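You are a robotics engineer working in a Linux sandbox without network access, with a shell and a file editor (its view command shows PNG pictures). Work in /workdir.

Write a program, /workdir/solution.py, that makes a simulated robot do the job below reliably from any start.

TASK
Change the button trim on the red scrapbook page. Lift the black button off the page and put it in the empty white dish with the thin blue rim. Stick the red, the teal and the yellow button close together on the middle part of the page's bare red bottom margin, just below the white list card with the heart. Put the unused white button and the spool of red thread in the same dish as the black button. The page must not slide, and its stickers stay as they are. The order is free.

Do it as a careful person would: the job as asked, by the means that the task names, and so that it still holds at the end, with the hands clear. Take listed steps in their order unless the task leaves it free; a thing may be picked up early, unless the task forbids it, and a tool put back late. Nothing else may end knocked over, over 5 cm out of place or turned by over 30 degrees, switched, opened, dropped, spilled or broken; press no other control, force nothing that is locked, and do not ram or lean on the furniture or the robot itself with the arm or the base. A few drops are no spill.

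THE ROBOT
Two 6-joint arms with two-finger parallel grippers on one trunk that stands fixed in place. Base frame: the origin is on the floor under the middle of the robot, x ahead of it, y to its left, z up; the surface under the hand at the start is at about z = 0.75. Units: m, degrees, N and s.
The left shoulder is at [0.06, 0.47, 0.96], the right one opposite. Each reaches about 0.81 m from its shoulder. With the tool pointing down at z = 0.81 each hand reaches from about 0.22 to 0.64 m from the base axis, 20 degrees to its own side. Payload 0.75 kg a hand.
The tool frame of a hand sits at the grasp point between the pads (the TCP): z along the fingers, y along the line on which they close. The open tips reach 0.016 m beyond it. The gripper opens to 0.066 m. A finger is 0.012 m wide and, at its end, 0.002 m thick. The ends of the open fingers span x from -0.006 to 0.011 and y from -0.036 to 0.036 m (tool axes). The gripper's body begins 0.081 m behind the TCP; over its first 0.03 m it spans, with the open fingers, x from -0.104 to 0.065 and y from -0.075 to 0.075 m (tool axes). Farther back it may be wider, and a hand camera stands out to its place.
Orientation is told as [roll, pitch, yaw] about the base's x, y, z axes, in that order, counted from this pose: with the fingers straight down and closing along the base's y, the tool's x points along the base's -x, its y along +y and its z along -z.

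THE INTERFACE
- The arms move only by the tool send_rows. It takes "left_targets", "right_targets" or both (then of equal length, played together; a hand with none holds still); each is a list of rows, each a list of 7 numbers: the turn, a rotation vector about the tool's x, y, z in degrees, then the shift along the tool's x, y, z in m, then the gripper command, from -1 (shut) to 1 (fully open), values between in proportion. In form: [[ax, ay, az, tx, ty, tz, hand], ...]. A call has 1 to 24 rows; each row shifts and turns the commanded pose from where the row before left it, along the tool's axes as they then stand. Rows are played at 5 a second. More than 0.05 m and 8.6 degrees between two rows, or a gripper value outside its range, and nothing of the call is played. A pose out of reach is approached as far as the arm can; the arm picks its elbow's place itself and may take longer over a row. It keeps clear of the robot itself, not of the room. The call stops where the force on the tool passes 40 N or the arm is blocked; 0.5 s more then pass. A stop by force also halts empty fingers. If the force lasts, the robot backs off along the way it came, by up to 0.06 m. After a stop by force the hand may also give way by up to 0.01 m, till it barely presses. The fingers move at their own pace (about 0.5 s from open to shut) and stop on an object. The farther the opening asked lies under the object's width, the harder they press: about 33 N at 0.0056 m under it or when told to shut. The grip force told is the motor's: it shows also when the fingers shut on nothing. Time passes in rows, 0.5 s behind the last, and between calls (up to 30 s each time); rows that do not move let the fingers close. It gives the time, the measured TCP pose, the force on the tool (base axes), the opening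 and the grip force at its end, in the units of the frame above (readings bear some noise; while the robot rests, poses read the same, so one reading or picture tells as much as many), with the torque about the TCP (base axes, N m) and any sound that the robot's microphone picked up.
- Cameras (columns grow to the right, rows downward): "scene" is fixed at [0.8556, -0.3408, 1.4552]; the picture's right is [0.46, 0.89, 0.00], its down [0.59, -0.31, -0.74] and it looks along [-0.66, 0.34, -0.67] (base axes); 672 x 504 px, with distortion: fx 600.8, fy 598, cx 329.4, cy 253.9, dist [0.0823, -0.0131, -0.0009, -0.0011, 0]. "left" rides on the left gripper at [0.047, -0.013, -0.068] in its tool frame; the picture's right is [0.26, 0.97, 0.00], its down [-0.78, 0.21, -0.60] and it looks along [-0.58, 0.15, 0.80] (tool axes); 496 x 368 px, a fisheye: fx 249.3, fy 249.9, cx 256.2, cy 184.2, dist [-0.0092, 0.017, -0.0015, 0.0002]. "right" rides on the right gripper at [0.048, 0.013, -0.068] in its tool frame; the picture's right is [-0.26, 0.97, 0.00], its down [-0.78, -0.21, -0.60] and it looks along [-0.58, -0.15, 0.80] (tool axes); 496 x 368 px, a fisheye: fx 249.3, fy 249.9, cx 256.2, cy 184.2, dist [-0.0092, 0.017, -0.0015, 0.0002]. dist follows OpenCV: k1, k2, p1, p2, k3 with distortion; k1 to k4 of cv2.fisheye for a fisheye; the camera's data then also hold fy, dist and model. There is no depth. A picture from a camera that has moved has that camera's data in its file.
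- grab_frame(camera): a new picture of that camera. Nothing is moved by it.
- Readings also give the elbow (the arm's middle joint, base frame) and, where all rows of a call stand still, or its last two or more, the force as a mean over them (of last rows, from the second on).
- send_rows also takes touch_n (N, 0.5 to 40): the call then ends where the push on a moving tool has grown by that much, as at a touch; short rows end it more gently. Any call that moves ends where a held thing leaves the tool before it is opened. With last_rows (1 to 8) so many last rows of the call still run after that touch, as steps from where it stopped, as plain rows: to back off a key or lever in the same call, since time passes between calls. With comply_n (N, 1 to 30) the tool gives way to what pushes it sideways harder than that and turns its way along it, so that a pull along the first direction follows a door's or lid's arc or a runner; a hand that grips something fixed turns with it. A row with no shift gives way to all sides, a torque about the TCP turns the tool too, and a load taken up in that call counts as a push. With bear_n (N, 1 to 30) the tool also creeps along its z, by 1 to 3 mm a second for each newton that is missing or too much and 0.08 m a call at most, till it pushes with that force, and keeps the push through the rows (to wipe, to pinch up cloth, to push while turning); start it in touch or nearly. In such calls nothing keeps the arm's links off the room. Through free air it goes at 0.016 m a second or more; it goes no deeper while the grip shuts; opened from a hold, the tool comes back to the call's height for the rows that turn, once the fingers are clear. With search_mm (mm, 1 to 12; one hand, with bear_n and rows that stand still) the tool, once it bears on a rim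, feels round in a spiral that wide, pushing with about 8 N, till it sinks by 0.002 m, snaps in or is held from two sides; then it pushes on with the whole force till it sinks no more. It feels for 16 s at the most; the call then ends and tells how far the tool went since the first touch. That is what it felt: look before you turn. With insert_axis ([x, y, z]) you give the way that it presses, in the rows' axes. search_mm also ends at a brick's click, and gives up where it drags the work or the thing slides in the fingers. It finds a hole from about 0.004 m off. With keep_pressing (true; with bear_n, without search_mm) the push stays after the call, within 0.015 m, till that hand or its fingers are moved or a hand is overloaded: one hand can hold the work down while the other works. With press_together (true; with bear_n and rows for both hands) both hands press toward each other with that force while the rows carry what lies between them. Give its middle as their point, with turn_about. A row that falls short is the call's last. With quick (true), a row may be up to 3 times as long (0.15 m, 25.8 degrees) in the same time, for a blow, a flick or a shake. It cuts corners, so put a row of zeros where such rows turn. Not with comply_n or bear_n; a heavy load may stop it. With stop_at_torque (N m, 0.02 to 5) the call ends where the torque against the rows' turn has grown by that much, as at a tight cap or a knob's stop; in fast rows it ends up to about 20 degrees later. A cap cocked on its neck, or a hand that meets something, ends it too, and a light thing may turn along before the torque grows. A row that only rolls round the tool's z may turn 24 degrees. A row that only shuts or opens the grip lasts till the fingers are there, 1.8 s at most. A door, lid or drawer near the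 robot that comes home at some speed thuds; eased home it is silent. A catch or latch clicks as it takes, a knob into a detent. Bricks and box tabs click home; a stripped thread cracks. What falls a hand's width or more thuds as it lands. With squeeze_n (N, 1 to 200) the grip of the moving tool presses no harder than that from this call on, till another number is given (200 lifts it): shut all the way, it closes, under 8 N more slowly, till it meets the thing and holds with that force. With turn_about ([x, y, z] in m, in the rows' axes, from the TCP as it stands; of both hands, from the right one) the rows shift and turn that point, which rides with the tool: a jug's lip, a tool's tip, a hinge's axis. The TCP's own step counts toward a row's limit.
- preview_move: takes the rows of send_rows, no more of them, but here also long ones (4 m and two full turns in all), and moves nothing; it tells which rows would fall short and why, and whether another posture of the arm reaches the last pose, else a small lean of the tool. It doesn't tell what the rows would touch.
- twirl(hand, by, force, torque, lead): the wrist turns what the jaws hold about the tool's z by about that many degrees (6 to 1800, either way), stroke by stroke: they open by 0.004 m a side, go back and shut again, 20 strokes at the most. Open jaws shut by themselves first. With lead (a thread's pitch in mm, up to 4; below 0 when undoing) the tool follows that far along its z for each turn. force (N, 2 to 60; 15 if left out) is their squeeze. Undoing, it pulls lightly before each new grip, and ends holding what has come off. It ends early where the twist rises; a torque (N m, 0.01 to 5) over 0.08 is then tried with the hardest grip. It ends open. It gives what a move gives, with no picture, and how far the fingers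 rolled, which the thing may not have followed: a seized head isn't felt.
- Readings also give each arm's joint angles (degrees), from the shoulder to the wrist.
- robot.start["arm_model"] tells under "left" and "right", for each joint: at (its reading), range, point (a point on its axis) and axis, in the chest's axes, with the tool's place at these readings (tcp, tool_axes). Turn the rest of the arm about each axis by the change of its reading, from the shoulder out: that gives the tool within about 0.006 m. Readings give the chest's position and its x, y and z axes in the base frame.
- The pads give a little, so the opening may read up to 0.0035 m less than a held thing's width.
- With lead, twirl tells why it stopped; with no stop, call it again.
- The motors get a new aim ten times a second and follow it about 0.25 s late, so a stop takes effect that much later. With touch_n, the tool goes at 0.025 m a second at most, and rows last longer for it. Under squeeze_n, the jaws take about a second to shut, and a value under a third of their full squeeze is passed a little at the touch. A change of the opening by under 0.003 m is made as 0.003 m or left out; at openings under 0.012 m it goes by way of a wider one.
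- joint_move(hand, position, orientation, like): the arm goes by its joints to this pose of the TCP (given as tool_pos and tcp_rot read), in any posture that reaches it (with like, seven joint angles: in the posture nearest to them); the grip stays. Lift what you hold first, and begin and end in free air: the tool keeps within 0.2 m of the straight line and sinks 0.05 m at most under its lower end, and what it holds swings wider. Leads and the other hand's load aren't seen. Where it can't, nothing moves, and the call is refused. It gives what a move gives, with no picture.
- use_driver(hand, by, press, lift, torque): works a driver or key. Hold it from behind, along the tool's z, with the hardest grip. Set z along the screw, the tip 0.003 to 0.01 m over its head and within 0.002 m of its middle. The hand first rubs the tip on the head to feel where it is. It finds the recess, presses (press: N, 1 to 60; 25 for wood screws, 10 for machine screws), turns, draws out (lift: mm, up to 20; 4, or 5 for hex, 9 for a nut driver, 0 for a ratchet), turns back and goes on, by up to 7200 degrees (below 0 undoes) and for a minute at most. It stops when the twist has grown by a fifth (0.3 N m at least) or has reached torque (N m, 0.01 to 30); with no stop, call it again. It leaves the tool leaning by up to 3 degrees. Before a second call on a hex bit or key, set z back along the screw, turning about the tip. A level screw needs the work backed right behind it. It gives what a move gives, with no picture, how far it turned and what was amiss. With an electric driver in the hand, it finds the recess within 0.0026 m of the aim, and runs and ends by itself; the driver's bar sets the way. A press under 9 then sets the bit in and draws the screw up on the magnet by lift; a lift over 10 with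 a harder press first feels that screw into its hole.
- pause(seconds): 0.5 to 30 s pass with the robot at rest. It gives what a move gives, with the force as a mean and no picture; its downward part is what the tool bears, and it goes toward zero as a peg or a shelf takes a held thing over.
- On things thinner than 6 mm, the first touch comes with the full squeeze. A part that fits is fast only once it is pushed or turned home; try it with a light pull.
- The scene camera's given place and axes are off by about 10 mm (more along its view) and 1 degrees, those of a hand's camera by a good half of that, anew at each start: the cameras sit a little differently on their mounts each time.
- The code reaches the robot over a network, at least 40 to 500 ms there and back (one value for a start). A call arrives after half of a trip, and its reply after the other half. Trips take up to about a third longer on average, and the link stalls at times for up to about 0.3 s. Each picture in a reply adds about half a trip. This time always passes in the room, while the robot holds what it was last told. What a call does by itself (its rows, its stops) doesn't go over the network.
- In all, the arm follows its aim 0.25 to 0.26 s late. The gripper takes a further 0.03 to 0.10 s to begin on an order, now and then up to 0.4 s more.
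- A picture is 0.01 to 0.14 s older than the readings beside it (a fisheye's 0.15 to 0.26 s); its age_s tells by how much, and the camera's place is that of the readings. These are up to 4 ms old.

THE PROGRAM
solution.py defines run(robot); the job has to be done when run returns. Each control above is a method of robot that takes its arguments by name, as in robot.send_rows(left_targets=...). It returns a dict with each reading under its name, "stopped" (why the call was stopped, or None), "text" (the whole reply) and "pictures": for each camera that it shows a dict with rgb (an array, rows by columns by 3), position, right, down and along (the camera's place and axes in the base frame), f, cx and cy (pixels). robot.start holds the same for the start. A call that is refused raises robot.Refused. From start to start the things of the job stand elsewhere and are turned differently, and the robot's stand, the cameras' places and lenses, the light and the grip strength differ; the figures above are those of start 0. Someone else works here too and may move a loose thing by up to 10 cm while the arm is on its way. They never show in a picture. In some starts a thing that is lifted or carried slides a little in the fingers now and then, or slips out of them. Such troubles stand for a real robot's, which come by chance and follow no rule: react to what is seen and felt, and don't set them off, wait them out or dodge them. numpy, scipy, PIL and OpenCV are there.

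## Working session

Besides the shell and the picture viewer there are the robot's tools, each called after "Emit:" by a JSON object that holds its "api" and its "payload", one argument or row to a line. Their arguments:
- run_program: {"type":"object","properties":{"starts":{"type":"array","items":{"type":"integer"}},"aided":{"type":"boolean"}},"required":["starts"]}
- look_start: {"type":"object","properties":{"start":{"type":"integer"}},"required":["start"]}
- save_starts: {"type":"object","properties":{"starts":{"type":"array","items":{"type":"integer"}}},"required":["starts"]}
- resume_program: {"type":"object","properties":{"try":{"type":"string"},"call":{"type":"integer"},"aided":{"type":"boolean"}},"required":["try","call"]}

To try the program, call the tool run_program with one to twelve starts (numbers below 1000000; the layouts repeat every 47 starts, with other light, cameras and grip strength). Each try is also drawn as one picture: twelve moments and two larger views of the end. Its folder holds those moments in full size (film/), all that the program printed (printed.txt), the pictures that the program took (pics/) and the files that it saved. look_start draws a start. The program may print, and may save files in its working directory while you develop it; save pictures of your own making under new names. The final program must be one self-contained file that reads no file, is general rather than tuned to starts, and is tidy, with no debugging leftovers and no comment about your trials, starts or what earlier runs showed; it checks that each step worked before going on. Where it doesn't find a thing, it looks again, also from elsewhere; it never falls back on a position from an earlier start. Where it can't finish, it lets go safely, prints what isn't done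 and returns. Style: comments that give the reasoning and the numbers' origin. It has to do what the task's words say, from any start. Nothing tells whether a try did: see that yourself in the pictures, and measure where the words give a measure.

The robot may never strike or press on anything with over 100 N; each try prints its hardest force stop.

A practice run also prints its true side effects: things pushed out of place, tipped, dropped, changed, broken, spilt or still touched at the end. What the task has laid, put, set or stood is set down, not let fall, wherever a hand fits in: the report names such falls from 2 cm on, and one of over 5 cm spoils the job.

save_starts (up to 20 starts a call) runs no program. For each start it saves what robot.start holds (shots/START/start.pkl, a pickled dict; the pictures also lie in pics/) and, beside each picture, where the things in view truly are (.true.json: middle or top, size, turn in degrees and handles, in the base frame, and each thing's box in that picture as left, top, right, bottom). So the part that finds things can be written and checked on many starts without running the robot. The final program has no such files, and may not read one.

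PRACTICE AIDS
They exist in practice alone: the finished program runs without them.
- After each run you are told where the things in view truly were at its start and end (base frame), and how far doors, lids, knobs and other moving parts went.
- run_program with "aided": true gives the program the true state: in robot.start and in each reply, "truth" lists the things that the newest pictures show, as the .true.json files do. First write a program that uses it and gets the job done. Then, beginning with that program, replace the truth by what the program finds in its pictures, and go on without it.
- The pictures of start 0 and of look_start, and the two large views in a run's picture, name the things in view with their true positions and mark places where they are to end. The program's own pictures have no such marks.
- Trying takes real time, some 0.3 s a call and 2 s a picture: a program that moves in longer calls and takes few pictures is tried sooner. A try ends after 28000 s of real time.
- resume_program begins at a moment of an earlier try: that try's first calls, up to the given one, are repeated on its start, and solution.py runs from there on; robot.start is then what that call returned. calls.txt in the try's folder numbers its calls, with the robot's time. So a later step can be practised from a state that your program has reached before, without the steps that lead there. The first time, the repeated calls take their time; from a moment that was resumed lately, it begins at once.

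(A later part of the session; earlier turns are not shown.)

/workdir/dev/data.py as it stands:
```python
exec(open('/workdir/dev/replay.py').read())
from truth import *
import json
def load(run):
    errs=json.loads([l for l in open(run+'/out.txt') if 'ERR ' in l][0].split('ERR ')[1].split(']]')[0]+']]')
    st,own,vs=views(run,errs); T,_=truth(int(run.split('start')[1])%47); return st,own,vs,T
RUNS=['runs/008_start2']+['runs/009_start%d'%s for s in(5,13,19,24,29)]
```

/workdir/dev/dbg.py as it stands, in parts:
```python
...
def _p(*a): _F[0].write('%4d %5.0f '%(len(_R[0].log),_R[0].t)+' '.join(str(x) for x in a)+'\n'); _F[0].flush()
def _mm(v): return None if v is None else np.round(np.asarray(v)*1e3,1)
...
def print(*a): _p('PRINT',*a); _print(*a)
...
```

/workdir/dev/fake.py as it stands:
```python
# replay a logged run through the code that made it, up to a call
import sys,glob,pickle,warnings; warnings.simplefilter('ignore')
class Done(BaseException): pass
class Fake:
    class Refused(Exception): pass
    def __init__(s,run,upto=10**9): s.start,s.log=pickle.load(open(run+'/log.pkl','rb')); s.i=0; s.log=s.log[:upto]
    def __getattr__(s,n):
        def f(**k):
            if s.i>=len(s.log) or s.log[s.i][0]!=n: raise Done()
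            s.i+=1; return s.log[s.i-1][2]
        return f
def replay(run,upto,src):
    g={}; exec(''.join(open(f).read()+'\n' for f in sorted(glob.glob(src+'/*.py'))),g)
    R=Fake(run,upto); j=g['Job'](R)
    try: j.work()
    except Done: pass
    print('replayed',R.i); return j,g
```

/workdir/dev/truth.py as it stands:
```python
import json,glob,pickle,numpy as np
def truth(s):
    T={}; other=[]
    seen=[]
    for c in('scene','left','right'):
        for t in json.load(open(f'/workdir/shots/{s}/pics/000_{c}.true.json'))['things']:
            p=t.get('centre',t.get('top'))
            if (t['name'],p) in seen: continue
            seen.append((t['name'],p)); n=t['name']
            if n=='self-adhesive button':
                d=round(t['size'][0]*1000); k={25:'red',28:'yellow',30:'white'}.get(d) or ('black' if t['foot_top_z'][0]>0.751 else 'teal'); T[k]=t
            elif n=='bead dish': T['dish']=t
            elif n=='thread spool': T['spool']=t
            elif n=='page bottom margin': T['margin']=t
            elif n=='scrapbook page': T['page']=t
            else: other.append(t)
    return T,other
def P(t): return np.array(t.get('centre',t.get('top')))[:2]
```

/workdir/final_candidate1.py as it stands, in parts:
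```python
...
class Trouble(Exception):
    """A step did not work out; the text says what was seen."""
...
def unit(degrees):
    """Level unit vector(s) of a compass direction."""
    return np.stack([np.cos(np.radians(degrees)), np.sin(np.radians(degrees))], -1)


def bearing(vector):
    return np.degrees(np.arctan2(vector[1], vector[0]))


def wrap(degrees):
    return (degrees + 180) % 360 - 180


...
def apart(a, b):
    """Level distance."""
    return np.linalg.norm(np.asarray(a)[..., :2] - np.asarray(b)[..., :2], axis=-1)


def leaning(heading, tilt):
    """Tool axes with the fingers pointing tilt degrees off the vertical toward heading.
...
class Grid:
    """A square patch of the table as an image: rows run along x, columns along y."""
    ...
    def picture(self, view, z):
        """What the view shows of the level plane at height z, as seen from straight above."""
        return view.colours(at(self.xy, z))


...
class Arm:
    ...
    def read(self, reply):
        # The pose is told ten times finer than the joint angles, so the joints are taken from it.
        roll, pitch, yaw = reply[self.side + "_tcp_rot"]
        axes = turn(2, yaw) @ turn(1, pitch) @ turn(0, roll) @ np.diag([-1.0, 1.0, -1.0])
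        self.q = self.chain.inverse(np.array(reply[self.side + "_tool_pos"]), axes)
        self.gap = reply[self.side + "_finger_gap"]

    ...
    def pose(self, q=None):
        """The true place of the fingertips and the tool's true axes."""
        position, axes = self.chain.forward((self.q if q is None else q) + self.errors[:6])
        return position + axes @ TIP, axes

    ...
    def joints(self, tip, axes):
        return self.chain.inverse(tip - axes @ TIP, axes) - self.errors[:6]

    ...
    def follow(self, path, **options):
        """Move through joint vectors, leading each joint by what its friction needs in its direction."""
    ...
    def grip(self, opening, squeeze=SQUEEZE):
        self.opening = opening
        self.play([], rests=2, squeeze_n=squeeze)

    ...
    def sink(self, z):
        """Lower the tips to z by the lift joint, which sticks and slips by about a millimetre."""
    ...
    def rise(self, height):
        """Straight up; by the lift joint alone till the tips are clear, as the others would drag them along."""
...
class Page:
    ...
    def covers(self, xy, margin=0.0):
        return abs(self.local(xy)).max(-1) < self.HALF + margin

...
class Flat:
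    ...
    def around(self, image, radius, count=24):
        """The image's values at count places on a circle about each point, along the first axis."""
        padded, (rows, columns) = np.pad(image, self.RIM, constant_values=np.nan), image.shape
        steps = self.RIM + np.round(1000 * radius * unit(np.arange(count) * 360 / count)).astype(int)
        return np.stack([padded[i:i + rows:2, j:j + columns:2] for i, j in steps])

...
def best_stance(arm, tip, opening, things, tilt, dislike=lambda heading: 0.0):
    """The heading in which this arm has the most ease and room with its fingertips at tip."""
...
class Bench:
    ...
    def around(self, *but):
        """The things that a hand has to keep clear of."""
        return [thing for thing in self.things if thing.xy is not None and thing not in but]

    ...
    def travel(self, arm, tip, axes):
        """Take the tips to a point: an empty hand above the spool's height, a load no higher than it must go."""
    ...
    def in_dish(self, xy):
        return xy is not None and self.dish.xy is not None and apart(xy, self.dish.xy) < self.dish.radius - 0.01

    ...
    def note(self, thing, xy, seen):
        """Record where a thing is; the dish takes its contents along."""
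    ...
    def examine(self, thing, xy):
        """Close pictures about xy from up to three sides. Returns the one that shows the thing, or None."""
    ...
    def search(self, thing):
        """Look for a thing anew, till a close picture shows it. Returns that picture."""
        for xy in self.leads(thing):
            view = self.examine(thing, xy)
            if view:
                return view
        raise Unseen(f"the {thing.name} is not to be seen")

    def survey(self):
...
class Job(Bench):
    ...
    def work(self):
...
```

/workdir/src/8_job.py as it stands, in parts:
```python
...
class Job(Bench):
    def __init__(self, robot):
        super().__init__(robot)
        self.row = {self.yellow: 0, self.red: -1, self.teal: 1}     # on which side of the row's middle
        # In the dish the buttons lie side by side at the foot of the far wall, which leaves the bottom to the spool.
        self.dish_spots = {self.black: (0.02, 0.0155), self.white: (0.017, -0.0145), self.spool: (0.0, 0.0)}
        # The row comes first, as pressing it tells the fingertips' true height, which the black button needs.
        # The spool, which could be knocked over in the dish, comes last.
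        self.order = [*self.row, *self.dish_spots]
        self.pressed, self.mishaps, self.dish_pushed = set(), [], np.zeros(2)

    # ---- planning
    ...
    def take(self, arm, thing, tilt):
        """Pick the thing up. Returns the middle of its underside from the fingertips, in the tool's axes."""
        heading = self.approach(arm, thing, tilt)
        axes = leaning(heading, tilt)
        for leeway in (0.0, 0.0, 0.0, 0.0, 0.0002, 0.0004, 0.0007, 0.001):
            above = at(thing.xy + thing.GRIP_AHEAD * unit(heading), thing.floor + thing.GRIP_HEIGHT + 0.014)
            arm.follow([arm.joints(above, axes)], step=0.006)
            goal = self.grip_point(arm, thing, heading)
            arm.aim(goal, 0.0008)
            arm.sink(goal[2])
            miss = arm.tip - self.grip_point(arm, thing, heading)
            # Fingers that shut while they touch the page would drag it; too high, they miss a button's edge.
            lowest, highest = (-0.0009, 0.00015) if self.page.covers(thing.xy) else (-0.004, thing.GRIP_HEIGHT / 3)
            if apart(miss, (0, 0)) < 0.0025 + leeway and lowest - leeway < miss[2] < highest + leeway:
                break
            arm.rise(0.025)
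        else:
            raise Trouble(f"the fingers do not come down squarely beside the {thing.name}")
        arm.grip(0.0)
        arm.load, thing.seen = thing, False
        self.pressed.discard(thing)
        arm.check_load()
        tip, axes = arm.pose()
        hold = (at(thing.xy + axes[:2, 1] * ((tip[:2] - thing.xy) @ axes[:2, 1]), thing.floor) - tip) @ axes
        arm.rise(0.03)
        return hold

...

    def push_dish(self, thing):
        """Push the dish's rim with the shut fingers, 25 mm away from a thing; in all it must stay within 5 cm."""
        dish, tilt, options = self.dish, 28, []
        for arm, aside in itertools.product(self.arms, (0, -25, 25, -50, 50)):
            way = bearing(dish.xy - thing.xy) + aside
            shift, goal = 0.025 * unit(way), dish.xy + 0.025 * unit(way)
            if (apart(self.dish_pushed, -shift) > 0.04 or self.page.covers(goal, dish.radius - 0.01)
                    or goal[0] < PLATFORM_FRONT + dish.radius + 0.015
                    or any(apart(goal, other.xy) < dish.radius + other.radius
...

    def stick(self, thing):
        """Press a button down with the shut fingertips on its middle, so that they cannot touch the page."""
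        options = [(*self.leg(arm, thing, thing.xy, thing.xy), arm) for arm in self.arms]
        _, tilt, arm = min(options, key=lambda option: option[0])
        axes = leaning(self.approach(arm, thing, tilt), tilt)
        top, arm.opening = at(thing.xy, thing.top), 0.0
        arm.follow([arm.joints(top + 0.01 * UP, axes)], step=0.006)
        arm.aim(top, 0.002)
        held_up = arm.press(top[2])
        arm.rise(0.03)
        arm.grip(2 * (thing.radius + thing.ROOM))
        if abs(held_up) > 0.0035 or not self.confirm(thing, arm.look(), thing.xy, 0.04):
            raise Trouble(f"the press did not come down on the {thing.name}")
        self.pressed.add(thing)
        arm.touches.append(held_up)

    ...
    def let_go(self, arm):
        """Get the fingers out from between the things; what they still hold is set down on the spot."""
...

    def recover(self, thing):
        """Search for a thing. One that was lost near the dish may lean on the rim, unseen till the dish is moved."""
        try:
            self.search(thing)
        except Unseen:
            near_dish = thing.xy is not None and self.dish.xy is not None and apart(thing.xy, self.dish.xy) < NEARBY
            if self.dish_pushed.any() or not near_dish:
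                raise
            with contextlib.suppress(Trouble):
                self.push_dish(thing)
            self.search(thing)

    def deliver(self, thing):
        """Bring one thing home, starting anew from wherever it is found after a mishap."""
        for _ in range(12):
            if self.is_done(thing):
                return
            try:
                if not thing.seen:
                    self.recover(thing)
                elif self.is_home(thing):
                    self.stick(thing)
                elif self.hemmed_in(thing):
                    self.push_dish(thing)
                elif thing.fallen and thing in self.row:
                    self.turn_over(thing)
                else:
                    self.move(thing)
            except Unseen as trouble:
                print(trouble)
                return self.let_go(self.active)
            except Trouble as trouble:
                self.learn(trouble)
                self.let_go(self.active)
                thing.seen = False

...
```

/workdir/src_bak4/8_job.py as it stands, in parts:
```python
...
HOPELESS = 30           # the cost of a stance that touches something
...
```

View /workdir/pics/show.png

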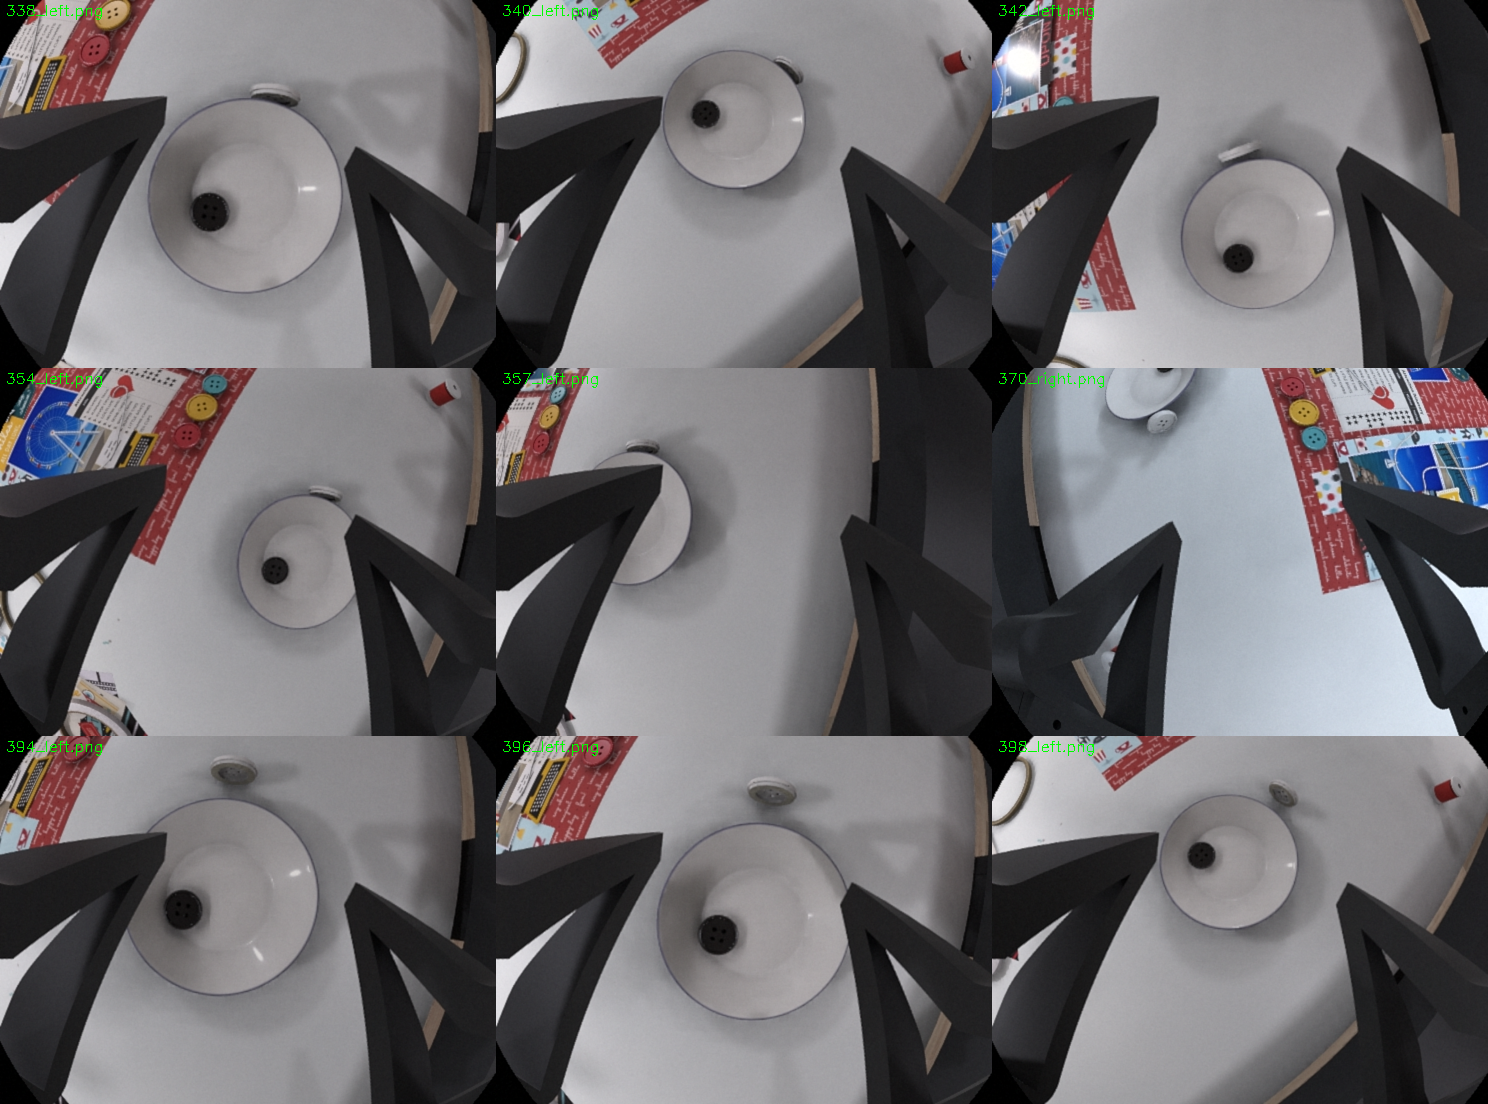

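```bash
cd /workdir; ls runs/042_start44/film; cat > dev/t27.py <<'E'
import sys,glob,cv2,numpy as np
# page motion in the fixed camera's film frames, by feature matching inside the red page
for run in sys.argv[1:]:
    fs=sorted(glob.glob('runs/%s/film/*.png'%run)+glob.glob('runs/%s/film/*.jpg'%run)); ims=[cv2.imread(f) for f in fs]
    print(run,len(fs),ims[0].shape)
    ref=ims[0]; b,g,r=[ref[...,i].astype(float) for i in range(3)]
    red=((r>1.6*g)&(r>1.5*b)&(r>70)).astype(np.uint8); red=cv2.morphologyEx(red,cv2.MORPH_CLOSE,np.ones((25,25)))
    n,lab,stt,_=cv2.connectedComponentsWithStats(red); k=1+stt[1:,4].argmax(); hull=cv2.convexHull(np.argwhere(lab==k)[:,::-1].astype(np.int32)); m=np.zeros(red.shape,np.uint8); cv2.fillConvexPoly(m,hull,1); m=cv2.erode(m,np.ones((7,7)))
    G=lambda im:cv2.cvtColor(im,cv2.COLOR_BGR2GRAY)
    p=cv2.goodFeaturesToTrack(G(ref),300,0.02,4,mask=m)
    for f,im in zip(fs,ims):
        if im.shape!=ref.shape: continue
        q,ok,err=cv2.calcOpticalFlowPyrLK(G(ref),G(im),p,None,winSize=(11,11),maxLevel=1); good=(ok[:,0]>0)&(err[:,0]<8)
        d=(q-p)[good,0]
        if good.sum()>10: print('  ',f.split('/')[-1],good.sum(),np.median(d,0).round(2),'p90 %.2f'%np.percentile(np.linalg.norm(d,axis=1),90))
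E
python3 dev/t27.py 042_start44; ls runs/042_start44/pics | grep png | tr '\n' ' '
```

```text
00_0s.png
01_20s.png
02_47s.png
03_88s.png
04_109s.png
05_142s.png
06_178s.png
07_226s.png
08_288s.png
09_341s.png
10_425s.png
11_516s.png
042_start44 12 (400, 640, 3)
   00_0s.png 300 [0. 0.] p90 0.00
   01_20s.png 190 [0.01 0.01] p90 0.25
   02_47s.png 165 [0.02 0.03] p90 0.27
   03_88s.png 154 [0.02 0.02] p90 0.25
   04_109s.png 133 [0.01 0.01] p90 0.28
   05_142s.png 169 [-0.2   0.03] p90 0.39
   06_178s.png 137 [-0.19  0.04] p90 0.37
   07_226s.png 148 [-0.31  0.06] p90 0.47
   08_288s.png 111 [-0.37  0.03] p90 0.50
   09_341s.png 86 [-0.35  0.06] p90 0.48
   10_425s.png 128 [0.24 0.89] p90 1.42
   11_516s.png 249 [0.24 0.89] p90 1.40
000_left.png 000_right.png 000_scene.png 007_scene.png 008_right.png 011_right.png 013_right.png 016_right.png 018_right.png 021_right.png 024_left.png 026_left.png 029_left.png 031_left.png 034_left.png 036_left.png 039_left.png 044_left.png 046_left.png 049_left.png 056_left.png 063_left.png 066_left.png 075_left.png 078_left.png 086_left.png 089_left.png 091_left.png 099_left.png 105_left.png 107_left.png 122_left.png 124_left.png 131_left.png 133_left.png 136_left.png 147_left.png 156_left.png 158_left.png 160_left.png 170_left.png 175_left.png 178_left.png 188_left.png 191_left.png 198_left.png 205_left.png 207_left.png 213_left.png 217_left.png 223_left.png 227_left.png 233_left.png 238_left.png 244_left.png 248_left.png 256_left.png 260_left.png 269_left.png 277_left.png 279_left.png 286_left.png 289_right.png 292_right.png 298_right.png 304_right.png 306_right.png 315_right.png 317_right.png 319_right.png 325_right.png 331_right.png 333_right.png 347_right.png 349_right.png 352_left.png 
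```

```bash
cd /workdir; cat dev/replay.py | head -30; cat > dev/t28.py <<'E'
exec(open('dev/data.py').read())
import re
for run in sys.argv[1:]:
    run='runs/'+run; st,own,vs,T=load(run); L=open(run+'/out.txt').read().split('\n')
    a=[int(l.split()[0]) for l in L if 'PLAN black' in l][0]; b=[int(l.split()[0]) for l in L if 'TOOK black' in l][0]
    ev={int(l.split()[0]):l[11:].strip()[:40] for l in L if re.search(' sink | grip ',l) and a<int(l.split()[0])<=b}
    tip=[l for l in L if ' grip ' in l and a<int(l.split()[0])<=b][-1]; xy=np.array(re.findall(r'[-\d.]+',tip.split('tip')[1]),float)[:2]/1e3
    g=Grid(xy,0.045,0.0003); ref=None; print(run)
    for v in vs:
        if not a<v.call<=b or v.q is None: continue
        rgb,ok=g.picture(v,0.7516); ok&=apart(g.xy,xy)>0.02; im=cv2.GaussianBlur(np.log(rgb.mean(-1)+10),(0,0),1); im=np.float32((im-cv2.GaussianBlur(im,(0,0),6))*cv2.erode(np.uint8(ok),np.ones((15,15))))
        if ref is None: ref=im
        c=cv2.matchTemplate(cv2.copyMakeBorder(im,30,30,30,30,0),ref,cv2.TM_CCORR); i=np.unravel_index(c.argmax(),c.shape)
        print('  ',v.call,'z %.1f'%(v.owner.pose(v.q)[0][2]*1e3),(np.array(i)-30)*0.3,ev.get(v.call-1,''))
E
python3 dev/t28.py 041_start141 041_start1000 041_start777 037_start160 037_start172 031_start78
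```

```text
import sys,pickle,re; sys.path.insert(0,'dev')
import glob
exec(''.join(open(f).read()+'\n' for f in sorted(glob.glob('src/*.py'))))
np.set_printoptions(precision=2,suppress=True,linewidth=200)
def views(run,errs=None):
    st,log=pickle.load(open(run+'/log.pkl','rb'))
    class R: start=st
    own={h:Arm(R,h) for h in('left','right')}; own['scene']=SceneCamera(st['pictures']['scene']); out=[]
    if errs is not None:
        for o,e in zip(own.values(),errs): o.errors=np.array(e)
    for i,(n,k,rep) in enumerate(log):
        if 'left_tool_pos' in rep: own['left'].read(rep); own['right'].read(rep)
        if n=='grab_frame':
            c=k['camera']; a=own[c]; v=View(rep['pictures'][c],a,*(() if c=='scene' else (a.q.copy(),a.gap))); v.name=c; v.call=i+1; out.append(v)
    return st,own,out
runs/041_start141
   163 z 793.4 [0. 0.] 
   165 z 769.2 [0. 0.] 
   170 z 754.3 [0.3 0. ] sink -1.3 tip [574.   31.9 754.3]
   176 z 771.7 [0. 0.] 
   188 z 753.3 [0. 0.] sink -2.3 tip [574.9  29.9 753.3]
   192 z 764.6 [0.  0.3] 
   197 z 754.5 [0.  0.3] sink -1.1 tip [574.   30.7 754.5]
   201 z 769.7 [0.  0.3] 
   210 z 760.7 [0.3 0. ] sink 5.1 tip [579.4  27.4 760.7]
   215 z 769.9 [0.  0.3] 
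   219 z 755.2 [0. 0.] sink -0.4 tip [572.7  30.8 755.2]
   223 z 772.4 [0.  0.3] 
   228 z 753.3 [0.  0.3] sink -2.3 tip [575.7  28.5 753.3]
   232 z 769.0 [0.3 0.3] 
   241 z 755.1 [0.  0.3] sink -0.5 tip [576.2  30.9 755.1]
runs/041_start1000
   169 z 789.7 [0. 0.] 
   171 z 769.7 [-0.3  0. ] 
   177 z 753.2 [0. 0.] sink -1.3 tip [564.2  71.7 753.2]
   181 z 767.0 [-0.3  0.3] 
   188 z 753.6 [0. 0.] sink -0.9 tip [568.2  73.6 753.6]
   192 z 768.1 [0.  0.3] 
   201 z 755.1 [0.3 0.3] sink 0.6 tip [566.1  73.4 755.1]
   205 z 766.8 [0. 0.] 
   212 z 752.7 [ 0.  -0.3] sink -1.8 tip [562.7  73.7 752.7]
   216 z 773.8 [-0.3  0.3] 
   223 z 752.5 [0. 0.] sink -2.0 tip [567.6  69.8 752.5]
   227 z 763.6 [0. 0.] 
   233 z 753.3 [-0.3  0.3] sink -1.2 tip [566.1  71.2 753.3]
runs/041_start777
   206 z 791.9 [0. 0.] 
   208 z 768.4 [0. 0.] 
   214 z 753.6 [-0.3  0. ] sink -1.6 tip [569.7  19.3 753.6]
   220 z 770.9 [0. 0.] 
   226 z 755.6 [0. 0.] sink 0.4 tip [571.3  18.6 755.5]
   230 z 770.2 [0. 0.] 
   236 z 753.9 [0.  0.3] sink -1.3 tip [570.2  19.2 753.9]
   240 z 770.6 [0. 0.] 
   246 z 753.0 [0. 0.] sink -2.2 tip [567.4  19.2 753. ]
   250 z 769.8 [-0.3  0. ] 
   258 z 754.6 [0. 0.] sink -0.5 tip [568.6  16.7 754.6]
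runs/037_start160
   277 z 789.0 [0. 0.] 
   279 z 766.8 [0.  0.3] 
   285 z 753.5 [0.  0.3] sink -1.3 tip [ 631.  -170.4  753.5]
   291 z 774.6 [-0.3  0. ] 
   300 z 753.1 [0.  0.3] sink -1.7 tip [ 633.4 -169.9  753.1]
   304 z 768.6 [-0.3  0. ] 
   309 z 752.8 [0.  0.3] sink -2.0 tip [ 632.5 -171.   752.8]
   313 z 768.1 [-0.6  0. ] 
   320 z 753.4 [-0.6 -0.3] sink -1.5 tip [ 632.6 -172.   753.4]
   324 z 771.1 [-0.3  0. ] 
   332 z 753.4 [0. 0.] sink -1.4 tip [ 631.7 -169.5  753.4]
   336 z 774.1 [-0.3  0. ] 
   345 z 754.6 [-0.3  0. ] sink -0.2 tip [ 631.6 -171.3  754.6]
runs/037_start172
   142 z 790.7 [0. 0.] 
   144 z 766.5 [ 0.  -0.6] 
   151 z 756.4 [ 0.  -0.3] sink 0.9 tip [521.   74.7 756.4]
   155 z 767.2 [-0.3 -0.6] 
   162 z 754.1 [0. 0.] sink -1.4 tip [519.2  75.8 754.1]
   166 z 767.6 [ 0.  -0.3] 
   173 z 753.6 [ 0.  -0.6] sink -1.9 tip [520.4  75.5 753.6]
   177 z 771.6 [ 0.  -0.3] 
   184 z 754.0 [ 0.3 -0.3] sink -1.5 tip [520.   75.6 754. ]
   188 z 770.2 [ 0.  -0.3] 
   193 z 756.2 [ 0.  -0.6] sink 0.7 tip [522.4  74.8 756.2]
   197 z 770.7 [ 0.  -0.6] 
   205 z 755.7 [ 0.  -0.3] sink 0.2 tip [521.9  74.7 755.7]
runs/031_start78
   241 z 789.6 [0. 0.] 
   243 z 766.1 [0. 0.] 
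   253 z 754.4 [0. 0.] sink -2.1 tip [519.6  77.  754.4]
   257 z 769.7 [0. 0.] 
   262 z 754.3 [0. 0.] sink -2.1 tip [521.1  74.4 754.3]
   266 z 767.1 [0. 0.] 
   277 z 754.9 [ 0.  -0.3] sink -1.5 tip [519.2  73.2 754.9]
   281 z 773.7 [0.  0.3] 
   289 z 755.4 [0. 0.] sink -1.0 tip [520.8  74.1 755.4]
   293 z 772.1 [0. 0.] 
   300 z 756.3 [0.3 0. ] sink -0.1 tip [520.1  75.5 756.3]
```

```bash
cd /workdir; cat > dev/t29.py <<'E'
import sys,glob,cv2,json,re,os,numpy as np
np.set_printoptions(precision=1,suppress=True,linewidth=200)
def motion(run):
    fs=sorted(glob.glob('%s/film/*.png'%run)); ims=[cv2.imread(f) for f in fs]; cam=json.load(open(run+'/pics/000_scene.json'))
    H,W=cv2.imread(run+'/pics/000_scene.png').shape[:2]; s=H/400; off=(640-W/s)/2
    def back(p):
        p=np.c_[(p[:,0]-off)*s,p[:,1]*s]; r=np.outer((p[:,0]-cam['cx'])/cam['f'],cam['right'])+np.outer((p[:,1]-cam['cy'])/cam['f'],cam['down'])+cam['along']
        return (cam['position']+r*((0.751-cam['position'][2])/r[:,2:]))[:,:2]
    ref=ims[-1]; b,g,r=[ref[...,i].astype(float) for i in range(3)]
    red=((r>1.6*g)&(r>1.5*b)&(r>60)).astype(np.uint8); red=cv2.morphologyEx(red,cv2.MORPH_CLOSE,np.ones((25,25)))
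    n,lab,stt,_=cv2.connectedComponentsWithStats(red); k=1+stt[1:,4].argmax(); hull=cv2.convexHull(np.argwhere(lab==k)[:,::-1].astype(np.int32)); m=np.zeros(red.shape,np.uint8); cv2.fillConvexPoly(m,hull,1); m=cv2.erode(m,np.ones((7,7)))
    G=lambda im:cv2.cvtColor(im,cv2.COLOR_BGR2GRAY)
    p=cv2.goodFeaturesToTrack(G(ref),400,0.02,3,mask=m); out=[]
    for f,im in zip(fs,ims):
        q,ok,err=cv2.calcOpticalFlowPyrLK(G(ref),G(im),p,None,winSize=(11,11),maxLevel=1); good=(ok[:,0]>0)&(err[:,0]<12)
        if good.sum()<30: continue
        A,B=back(p[good,0]),back(q[good,0]); c=back(p[:,0]).mean(0); M,_=cv2.estimateAffinePartial2D((A-c)*1e3,(B-c)*1e3,ransacReprojThreshold=0.8)
        out.append((int(re.findall(r'_(\d+)s',f.split('/')[-1])[0]),np.r_[M[:,2],np.degrees(np.arctan2(M[1,0],M[0,0]))]))
    return [(t,v-out[0][1]) for t,v in out]
if __name__=='__main__':
  for run in sys.argv[1:]:
    try: mo=motion(run)
    except Exception as e: print(run,e); continue
    tb=None
    if os.path.exists(run+'/out.txt'):
        tb=[int(l.split()[1]) for l in open(run+'/out.txt') if 'TOOK black' in l]
    s=''
    if tb:
        a=[v for t,v in mo if t<tb[0]-4][-1]; b=[v for t,v in mo if t>tb[0]][0]; s='before black %s  black step %s'%(a,b-a)
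    print(run[5:],'total',mo[-1][1],s)
E
python3 dev/t29.py runs/0{31,37,41,42}_start*
```

```text
031_start31 total [ 0.3 -0.4  0. ] before black [ 0.2 -0.3  0. ]  black step [ 0.1 -0.   0. ]
031_start35 total [-0.2  0.1 -0. ] before black [-0. -0. -0.]  black step [-0.2  0.1 -0. ]
031_start36 total [-0.  0.  0.] before black [-0.1  0.   0. ]  black step [ 0.1 -0.  -0. ]
031_start62 total [-0.4  0.4 -0.1] 
031_start78 total [ 0. -0.  0.] before black [ 0.2 -0.1  0. ]  black step [-0.2  0.1  0. ]
031_start83 total [ 0.5 -1.4  0.1] before black [ 0.6 -1.4  0.1]  black step [-0.1 -0.   0. ]
037_start119 total [ 1.2 -0.8  0.2] before black [ 0.8 -0.6  0. ]  black step [-0.1  0.3  0. ]
037_start145 total [-0.5 -1.9  0.3] before black [-0.5 -0.9  0.2]  black step [ 0.4 -0.5  0. ]
037_start160 total [1.1 1.2 0.1] before black [1.  1.2 0.1]  black step [0.1 0.  0. ]
037_start171 total [-0.3  0.   0. ] before black [ 0.1 -0.  -0. ]  black step [-0.3  0.1  0. ]
037_start172 total [ 0.1 -0.1 -0. ] before black [ 0.1 -0.2  0. ]  black step [-0.   0.1  0. ]
037_start197 total [-0.5  0.2 -0. ] before black [-0.  -0.1 -0. ]  black step [-0.5  0.1 -0. ]
037_start208 total [ 0.6  0.7 -0. ] before black [ 0.4 -0.3 -0. ]  black step [ 0.2  1.  -0. ]
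037_start62 total [ 0.7  0.9 -0.1] before black [ 0.5 -0.1 -0. ]  black step [ 0.2  1.  -0. ]
041_start1000 total [ 0.2 -0.7  0.1] before black [ 0.1 -0.5  0.1]  black step [ 0.1 -0.2 -0. ]
041_start118 total [ 0.1 -0.1 -0. ] before black [ 0.4 -0.1 -0. ]  black step [-0.3 -0.   0. ]
041_start141 total [-0.5  1.8 -0.2] before black [-0.3  0.6  0. ]  black step [-0.3  1.3 -0.2]
041_start145 total [-0.1  0.   0. ] before black [-0.1 -0.   0. ]  black step [-0.   0.1  0. ]
041_start171 total [-0.1  0.  -0. ] before black [-0.1  0.1 -0. ]  black step [ 0. -0.  0.]
041_start2024 total [ 0.7 -0.5  0. ] before black [ 0.7 -0.6  0. ]  black step [ 0.  0. -0.]
041_start203 total [ 0.8 -0.9  0. ] before black [ 0.6 -0.7  0. ]  black step [ 0.2 -0.2 -0. ]
041_start777 total [0.9 0.  0. ] before black [ 1.5  0.1 -0.1]  black step [-0.6 -0.1  0.1]
042_start37 total [ 0.6 -0.4 -0. ] 
042_start38 total [ 0.4 -0.1 -0. ] 
042_start39 total [ 0.2 -0.1 -0. ] 
042_start40 total [-0.1  0.1  0. ] 
042_start41 total [ 0.4 -0.2 -0. ] 
042_start42 total [-0.1 -0.1 -0.1] 
042_start43 total [ 0.3  0.1 -0. ] 
042_start44 total [ 0.7  1.8 -0.2] 
042_start45 total [ 0.4  0.4 -0.1] 
042_start46 total [ 0.1 -0.1  0. ] 
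```

```bash
cd /workdir; cat > dev/t30.py <<'E'
import sys,glob,pickle,warnings; warnings.simplefilter('ignore')
sys.path.insert(0,'dev')
from fake import Fake,Done
import numpy as np
np.set_printoptions(precision=1,suppress=True)
src=sys.argv[1]
for run in sys.argv[2:]:
    g={}; exec(''.join(open(f).read()+'\n' for f in sorted(glob.glob(src+'/*.py'))),g); g['print']=lambda *a:None
    R=Fake(run); j=g['Job'](R); grip=g['Arm'].grip; out=[]
    def gr(arm,o,**k):
        tip,axes=arm.pose(); b=j.black; near=b.xy is not None and g['apart'](tip,b.xy)<0.01 and o==0
        grip(arm,o,**k)
        if near:
            print(run,'miss across %.1f along %.1f; tip moved %s; y %s'%((tip[:2]-b.xy)@axes[:2,1]*1e3,(tip[:2]-b.xy)@axes[:2,2]/np.linalg.norm(axes[:2,2])*1e3,(arm.tip-tip)*1e3,axes[:2,1]),'off',(tip[:2]-b.xy)*1e3,flush=True); raise Done()
    g['Arm'].grip=gr
    try: j.work()
    except Done: pass
E
(python3 dev/t30.py src runs/041_start* > /tmp/a.txt &  python3 dev/t30.py src_bak6 runs/037_start* > /tmp/b.txt; wait); cat /tmp/a.txt /tmp/b.txt
```

```text
runs/041_start1000 miss across 0.2 along -0.2; tip moved [ 0.6 -0.1  0.6]; y [-0.2 -1. ] off [-0.2 -0.1]
runs/041_start118 miss across 0.4 along 1.2; tip moved [0.2 0.4 0. ]; y [-0.2 -1. ] off [ 1.1 -0.6]
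runs/041_start141 miss across -1.5 along 0.3; tip moved [-0.   0.2 -0.2]; y [-0.2 -1. ] off [0.7 1.4]
runs/041_start145 miss across -0.5 along 1.2; tip moved [ 0.5 -0.   0.7]; y [-0.2 -1. ] off [1.2 0.2]
runs/041_start171 miss across 0.6 along 0.6; tip moved [ 0.5 -0.2  0.5]; y [-0.1 -1. ] off [ 0.5 -0.7]
runs/041_start2024 miss across -0.1 along -1.5; tip moved [-0.1 -0.5 -0. ]; y [-0.2 -1. ] off [-1.5  0.3]
runs/041_start203 miss across -0.7 along -0.8; tip moved [0.4 0.4 0.2]; y [-0.2 -1. ] off [-0.6  0.8]
runs/041_start777 miss across 2.1 along -0.4; tip moved [-0.1  0.3 -0. ]; y [-0.3 -1. ] off [-0.9 -2. ]
runs/037_start119 miss across -1.3 along -1.2; tip moved [ 0.6 -1.8  1. ]; y [-0.2 -1. ] off [-0.8  1.5]
runs/037_start145 miss across 0.5 along -2.3; tip moved [ 0.3 -0.5  0.1]; y [-0.2 -1. ] off [-2.4  0.1]
runs/037_start160 miss across 1.6 along -1.8; tip moved [0.6 0.4 0.5]; y [-0.1 -1. ] off [-1.9 -1.4]
runs/037_start171 miss across -1.6 along 1.1; tip moved [0.3 0.4 0.1]; y [-0.1 -1. ] off [1.2 1.5]
runs/037_start172 miss across 0.2 along 1.1; tip moved [-0.3 -0.1 -0.2]; y [-0.2 -1. ] off [ 1.  -0.4]
runs/037_start197 miss across -0.1 along 0.9; tip moved [1.  0.9 0.4]; y [-0.1 -1. ] off [0.9 0. ]
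runs/037_start208 miss across -0.7 along 0.4; tip moved [-0.  -0.1 -0.1]; y [-0.2 -1. ] off [0.6 0.6]
runs/037_start62 miss across -0.3 along 0.4; tip moved [1.2 0.7 0.4]; y [-0.2 -1. ] off [0.5 0.2]
```

```bash
cd /workdir; cp -r src src_bak8; python3 - <<'E'
p='src/8_job.py'; s=open(p).read()
def rep(a,b):
    global s
    assert s.count(a)==1,a
    s=s.replace(a,b)
rep('''        self.pressed, self.mishaps, self.dish_pushed = set(), [], np.zeros(2)
''','''        self.pressed, self.mishaps, self.taken_at, self.dish_pushed = set(), [], {}, np.zeros(2)
''')
rep('''        arm.load, thing.seen = thing, False
''','''        arm.load, thing.seen, self.taken_at[thing] = thing, False, thing.xy
''')
old=s[s.index('    def push_dish(self, thing):'):s.index('    def stick(self, thing):')]
rep(old,'''    def push_dish(self, thing, direction):
        """Push the dish by 25 mm with the shut fingers, to get at a thing; in all it must stay within 5 cm."""
        dish, tilt, options = self.dish, 28, []
        for arm, aside in itertools.product(self.arms, (0, -25, 25, -50, 50)):
            way = direction + aside
            shift, goal = 0.025 * unit(way), dish.xy + 0.025 * unit(way)
            if (apart(self.dish_pushed, -shift) > 0.038 or self.page.covers(goal, dish.radius - 0.01)
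                    or goal[0] < PLATFORM_FRONT + dish.radius + 0.015
                    or any(apart(goal, other.xy) < dish.radius + other.radius
                           for other in self.around(dish, thing) if not self.in_dish(other.xy))):
                continue
            # The tips pass over a button and under the rim. The fingers' sloping underside would tip the dish.
            tip = at(dish.xy - (dish.radius + 0.02) * unit(way), TABLE + 0.014)
            stance = best_stance(arm, tip, 0.0, self.around(), tilt,
                                 lambda heading, way=way: HOPELESS * (abs(wrap(heading - way)) > 100))
            options.append((stance.cost + abs(aside) / 25, stance.heading, arm, tip, shift))
        cost, heading, arm, tip, shift = min(options, key=lambda option: option[0], default=(np.inf,) * 5)
        if cost > HOPELESS:
            raise Trouble(f"there is no room to push the dish clear of the {thing.name}")
        self.use(arm).opening, axes = 0.0, leaning(heading, tilt)
        self.travel(arm, tip + 0.02 * UP, axes)
        arm.aim(tip, 0.004)
        arm.sink(tip[2])
        thing.seen, unpushed = False, dish.xy - self.dish_pushed
        self.note(dish, dish.xy + shift, seen=False)
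        try:
            # The first 15 mm of the stroke are free; afterwards the fingers come back from under the rim.
            arm.follow([arm.joints(tip + at(part * shift, 0), axes) for part in (0.4, 0.8, 1.2, 1.6, 1)], step=0.004)
            arm.rise(0.04)
            self.search(dish)
        finally:
            self.dish_pushed = dish.xy - unpushed

''')
old=s[s.index('    def recover(self, thing):'):s.index('    def deliver(self, thing):')]
rep(old,'''    def recover(self, thing):
        """Search for a thing; if it was lost on a carry and is nowhere to be seen, rock the dish.

        A button that falls on the rim may stand on edge against it, mostly on the side that the hand came from.
        Pushed that way and back, the dish tips it over and leaves it clear. Three ways take in the whole rim.
        """
        try:
            self.search(thing)
        except Unseen:
            if thing not in self.taken_at or self.dish.xy is None:
                raise
            for way in bearing(self.taken_at.pop(thing) - self.dish.xy) + np.array([0, 120, 240]):
                try:
                    self.push_dish(thing, way)
                    self.push_dish(thing, bearing(-self.dish_pushed))
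                except Trouble as trouble:
                    print(trouble)
                    self.let_go(self.active)
                if self.examine(thing, self.dish.xy + 0.08 * unit(way)):
                    return
            raise

''')
rep('''                    self.push_dish(thing)
                elif thing.fallen''','''                    self.push_dish(thing, bearing(self.dish.xy - thing.xy))
                elif thing.fallen''')
open(p,'w').write(s)
E
python3 - <<'E'
import pickle,glob,re
st,log=pickle.load(open('/workdir/runs/038_start171/log.pkl','rb'))
pics=sorted(f.split('/')[-1] for f in glob.glob('/workdir/runs/042_start43/pics/*.png'))[3:]
calls=[l for l in open('/workdir/runs/042_start43/calls.txt') if 'grab_frame' in l]
print(len(pics),len(calls)); print([(p,c.split()[:2]) for p,c in zip(pics,calls) if 300<int(p[:3])<345])
open('/workdir/dev/exp12.py','w').write('''

# ---- experiment: resume with a button on edge at the rim
_MODEL=%r
_run0=run
def run(robot):
    r=robot.pause(seconds=0.5)
    for h in ('left','right'):
        robot.joint_move(hand=h,position=[*r[h+'_tool_pos'][:2],r[h+'_tool_pos'][2]+0.05],orientation=r[h+'_tcp_rot'])
    robot.send_rows(left_targets=[[0,0,0,0,0,0,1]]*4,right_targets=[[0,0,0,0,0,0,1]]*4)
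    r=robot.pause(seconds=1.0)
    robot.start={**r,'arm_model':_MODEL,'pictures':{c:robot.grab_frame(camera=c)['pictures'][c] for c in ('scene','left','right')}}
    j=Job(robot); survey=j.survey
    def s():
        survey(); j.pressed=set(j.row); j.taken_at[j.white]=j.dish.xy+0.1*unit(FROM); j.white.xy=j.dish.xy+0.001; j.white.seen=False; j.order=[j.white,j.spool]
    j.survey=s; j.work()
_push=Job.push_dish
def push_dish(self,thing,d):
    a=self.dish.xy; _push(self,thing,d); _p('PUSHED',round(d),self.active.side,_mm(self.dish.xy-a),'total',_mm(self.dish_pushed))
Job.push_dish=push_dish
FROM=-70
'''%st['arm_model'])
E
cat src/*.py dev/exp12.py dev/dbg.py > solution.py; python3 -c "import ast;ast.parse(open('solution.py').read())"
```

```text
251 251
[('302_left.png', ['265', '431.1']), ('304_left.png', ['267', '433.3']), ('313_left.png', ['276', '444.2']), ('316_right.png', ['279', '452.2']), ('319_right.png', ['281', '456.5']), ('321_right.png', ['283', '458.6']), ('327_right.png', ['289', '467.0']), ('338_left.png', ['299', '490.2']), ('340_left.png', ['301', '493.6']), ('342_left.png', ['303', '497.4']), ('343_scene.png', ['304', '497.7'])]
```

Emit:
{"api": "resume_program", "payload": {
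  "try": "042_start43",
  "call": 299
}}

```text
start 43: the program ran to its end; ended at 852 s after 176 calls; force stops 0; side effects: none; picture: runs/043_start43/film.png
truly, at the start (base frame, m): self-adhesive button middle [0.571, 0.025, 0.754], turned -70.0 degrees; bead dish middle [0.394, 0.103, 0.762], turned -63.0 degrees; self-adhesive button middle [0.248, 0.107, 0.753], turned -31.0 degrees; page bottom margin top [0.518, 0.005, 0.75], turned -95.0 degrees; self-adhesive button middle [0.283, 0.055, 0.753], turned 138.0 degrees; self-adhesive button middle [0.394, -0.138, 0.753], turned -114.0 degrees; self-adhesive button middle [0.283, -0.265, 0.753], turned 52.0 degrees; thread spool middle [0.272, -0.162, 0.771], turned 21.0 degrees; short piece of twine middle [0.591, 0.037, 0.753]; film strip paper middle [0.543, 0.29, 0.75], its own corners [[0.516, 0.298, 0.75], [0.527, 0.266, 0.75], [0.57, 0.281, 0.75], [0.56, 0.314, 0.75]], 100% lying open; paper camera middle [0.543, 0.312, 0.752], its own corners [[0.525, 0.334, 0.752], [0.514, 0.308, 0.752], [0.561, 0.29, 0.752], [0.572, 0.315, 0.753]], 100% lying open; black paper offcut middle [0.516, 0.336, 0.75], its own corners [[0.475, 0.343, 0.75], [0.508, 0.301, 0.75], [0.554, 0.325, 0.75], [0.526, 0.377, 0.75]], 100% lying open; heart sticker middle [0.603, 0.0, 0.752], turned -90.0 degrees; paper pennant middle [0.546, 0.317, 0.752], its own corners [[0.533, 0.317, 0.752], [0.533, 0.315, 0.752], [0.563, 0.305, 0.753], [0.554, 0.331, 0.752]], 100% lying open; paper label middle [0.519, 0.358, 0.752], its own corners [[0.519, 0.372, 0.752], [0.514, 0.345, 0.752], [0.519, 0.343, 0.752], [0.524, 0.371, 0.752]], 100% lying open; paper word strip middle [0.51, 0.364, 0.751], its own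 corners [[0.508, 0.378, 0.751], [0.507, 0.35, 0.751], [0.512, 0.349, 0.751], [0.513, 0.378, 0.751]], 100% lying open
truly, at the end (base frame, m): self-adhesive button middle [0.411, 0.116, 0.76], turned -172.0 degrees; bead dish middle [0.394, 0.101, 0.762], turned -58.0 degrees; self-adhesive button middle [0.521, 0.033, 0.753], turned 14.0 degrees; page bottom margin top [0.518, 0.005, 0.75], turned -95.0 degrees; self-adhesive button middle [0.518, -0.025, 0.753], turned 104.0 degrees; self-adhesive button middle [0.52, 0.003, 0.753], turned -149.0 degrees; self-adhesive button middle [0.406, 0.086, 0.761], turned -32.0 degrees; thread spool middle [0.38, 0.114, 0.779], turned -13.0 degrees; paper word strip middle [0.51, 0.364, 0.751], its own corners [[0.508, 0.378, 0.751], [0.507, 0.35, 0.751], [0.512, 0.349, 0.751], [0.513, 0.378, 0.751]], 100% lying open; paper label middle [0.519, 0.358, 0.752], its own corners [[0.519, 0.372, 0.752], [0.514, 0.345, 0.752], [0.519, 0.343, 0.752], [0.524, 0.371, 0.752]], 100% lying open; black paper offcut middle [0.516, 0.336, 0.75], its own corners [[0.475, 0.343, 0.75], [0.508, 0.301, 0.75], [0.554, 0.325, 0.75], [0.526, 0.377, 0.75]], 100% lying open; starry paper card middle [0.538, 0.376, 0.751], its own corners [[0.517, 0.411, 0.751], [0.512, 0.336, 0.751], [0.56, 0.341, 0.752], [0.562, 0.416, 0.752]], 100% lying open; white tape roll middle [0.544, 0.368, 0.757], turned -90.0 degrees; seat ticket middle [0.542, 0.361, 0.752], its own corners [[0.53, 0.383, 0.752], [0.535, 0.336, 0.752], [0.552, 0.339, 0.752], [0.551, 0.386, 0.752]], 100% lying open; paper ticket middle [0.545, 0.369, 0.752], its own corners [[0.526, 0.377, 0.752], [0.545, 0.347, 0.752], [0.564, 0.36, 0.753], [0.544, 0.39, 0.752]], 100% lying open;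 paper camera middle [0.543, 0.312, 0.752], its own corners [[0.525, 0.334, 0.752], [0.514, 0.308, 0.752], [0.561, 0.29, 0.752], [0.572, 0.315, 0.753]], 100% lying open
The job is done.
```

```bash
cd /workdir; r=$(ls -d runs/043*); echo $r; grep -v -E "locate|centre" $r/out.txt | cut -c1-170
```

```text
runs/043_start43
  34   544 ERR [[-0.465, 0.096, 0.069, 0.784, -0.276, -1.443, -10.43, 1.14, 9.403, -0.255, -0.6, -0.784], [0.634, 0.264, 0.64, -2.056, -0.56, -2.393, -1.926, -6.634, 1.18
  34   544   page 0.79 [646.6 -20.1] 265.0
  76   670   aim miss 0.1 h 22.0 q [-32.  53. 103. -47.  35. -78.]
  80   676   sink 0.4 tip [369.5 174.  764.4]
  85   686 PUSHED -70 left [  9.6 -22.5] total [  9.6 -22.5]
  88   699   aim miss 1.1 h 14.7 q [ 46.  29.  56.  28.  44. 124.]
  94   707   sink 0.1 tip [433.3  11.4 764.1]
 100   724 PUSHED 113 left [-10.8  22. ] total [-1.2 -0.5]
 102   727 PLAN white button right tilt 32 relay None
 109   746   aim miss 0.1 h 11.1 q [ 48.  30.  64.  38.  37. 114.]
 111   749   sink -0.3 tip [396.3  25.7 752.2]
 113   751   grip 0.0 -> 28.8 tip [396.1  26.9 752.8]
 117   756 TOOK white button hold [-1.8 -0.   2.3]
 122   762   aim miss 1.1 h 10.0 q [ 55.  25.  49.  16.  37. 159.]
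 129   774   sink 0.6 tip [407.3  83.1 769.4]
 130   776   grip 36.3 -> 35.8 tip [408.2  84.  770.1]
 134   780 PUT white button at [406.   85.4] uv [ -84.  -248.9] dish [ 13.3 -16.1]
 134   780 PLAN spool right tilt 32 relay None
 139   790   aim miss 0.5 h 21.2 q [ 41.  61. 117.  62.  30.  63.]
 142   797   sink -0.3 tip [ 268.2 -161.1  767.7]
 144   799   grip 0.0 -> 23.0 tip [ 268.5 -161.5  767.3]
 146   802 TOOK spool hold [-10.6  -0.7  14. ]
 151   810   aim miss 0.3 h 13.8 q [ 58.  24.  47.  16.  35. 159.]
 158   818   sink 2.4 tip [384.8 114.5 777.3]
 159   820   grip 42.0 -> 41.6 tip [384.6 114.6 775.7]
 165   826 PUT spool at [379.3 113.5] uv [-109.7 -278.1] dish [-13.5  14. ]
 176   852 PRINT The job is done.
 176   852 END cpu 82
```

```bash
cd /workdir; sed -i 's/^FROM=-70/FROM=75/' dev/exp12.py; cat src/*.py dev/exp12.py dev/dbg.py > solution.py; sed -n 318,324p runs/038_start171/calls.txt
```

```text
318 609.5 s send_rows
319 611.0 s send_rows
320 613.1 s send_rows
321 613.5 s grab_frame
322 615.8 s send_rows
323 616.2 s grab_frame
324 619.8 s send_rows
```

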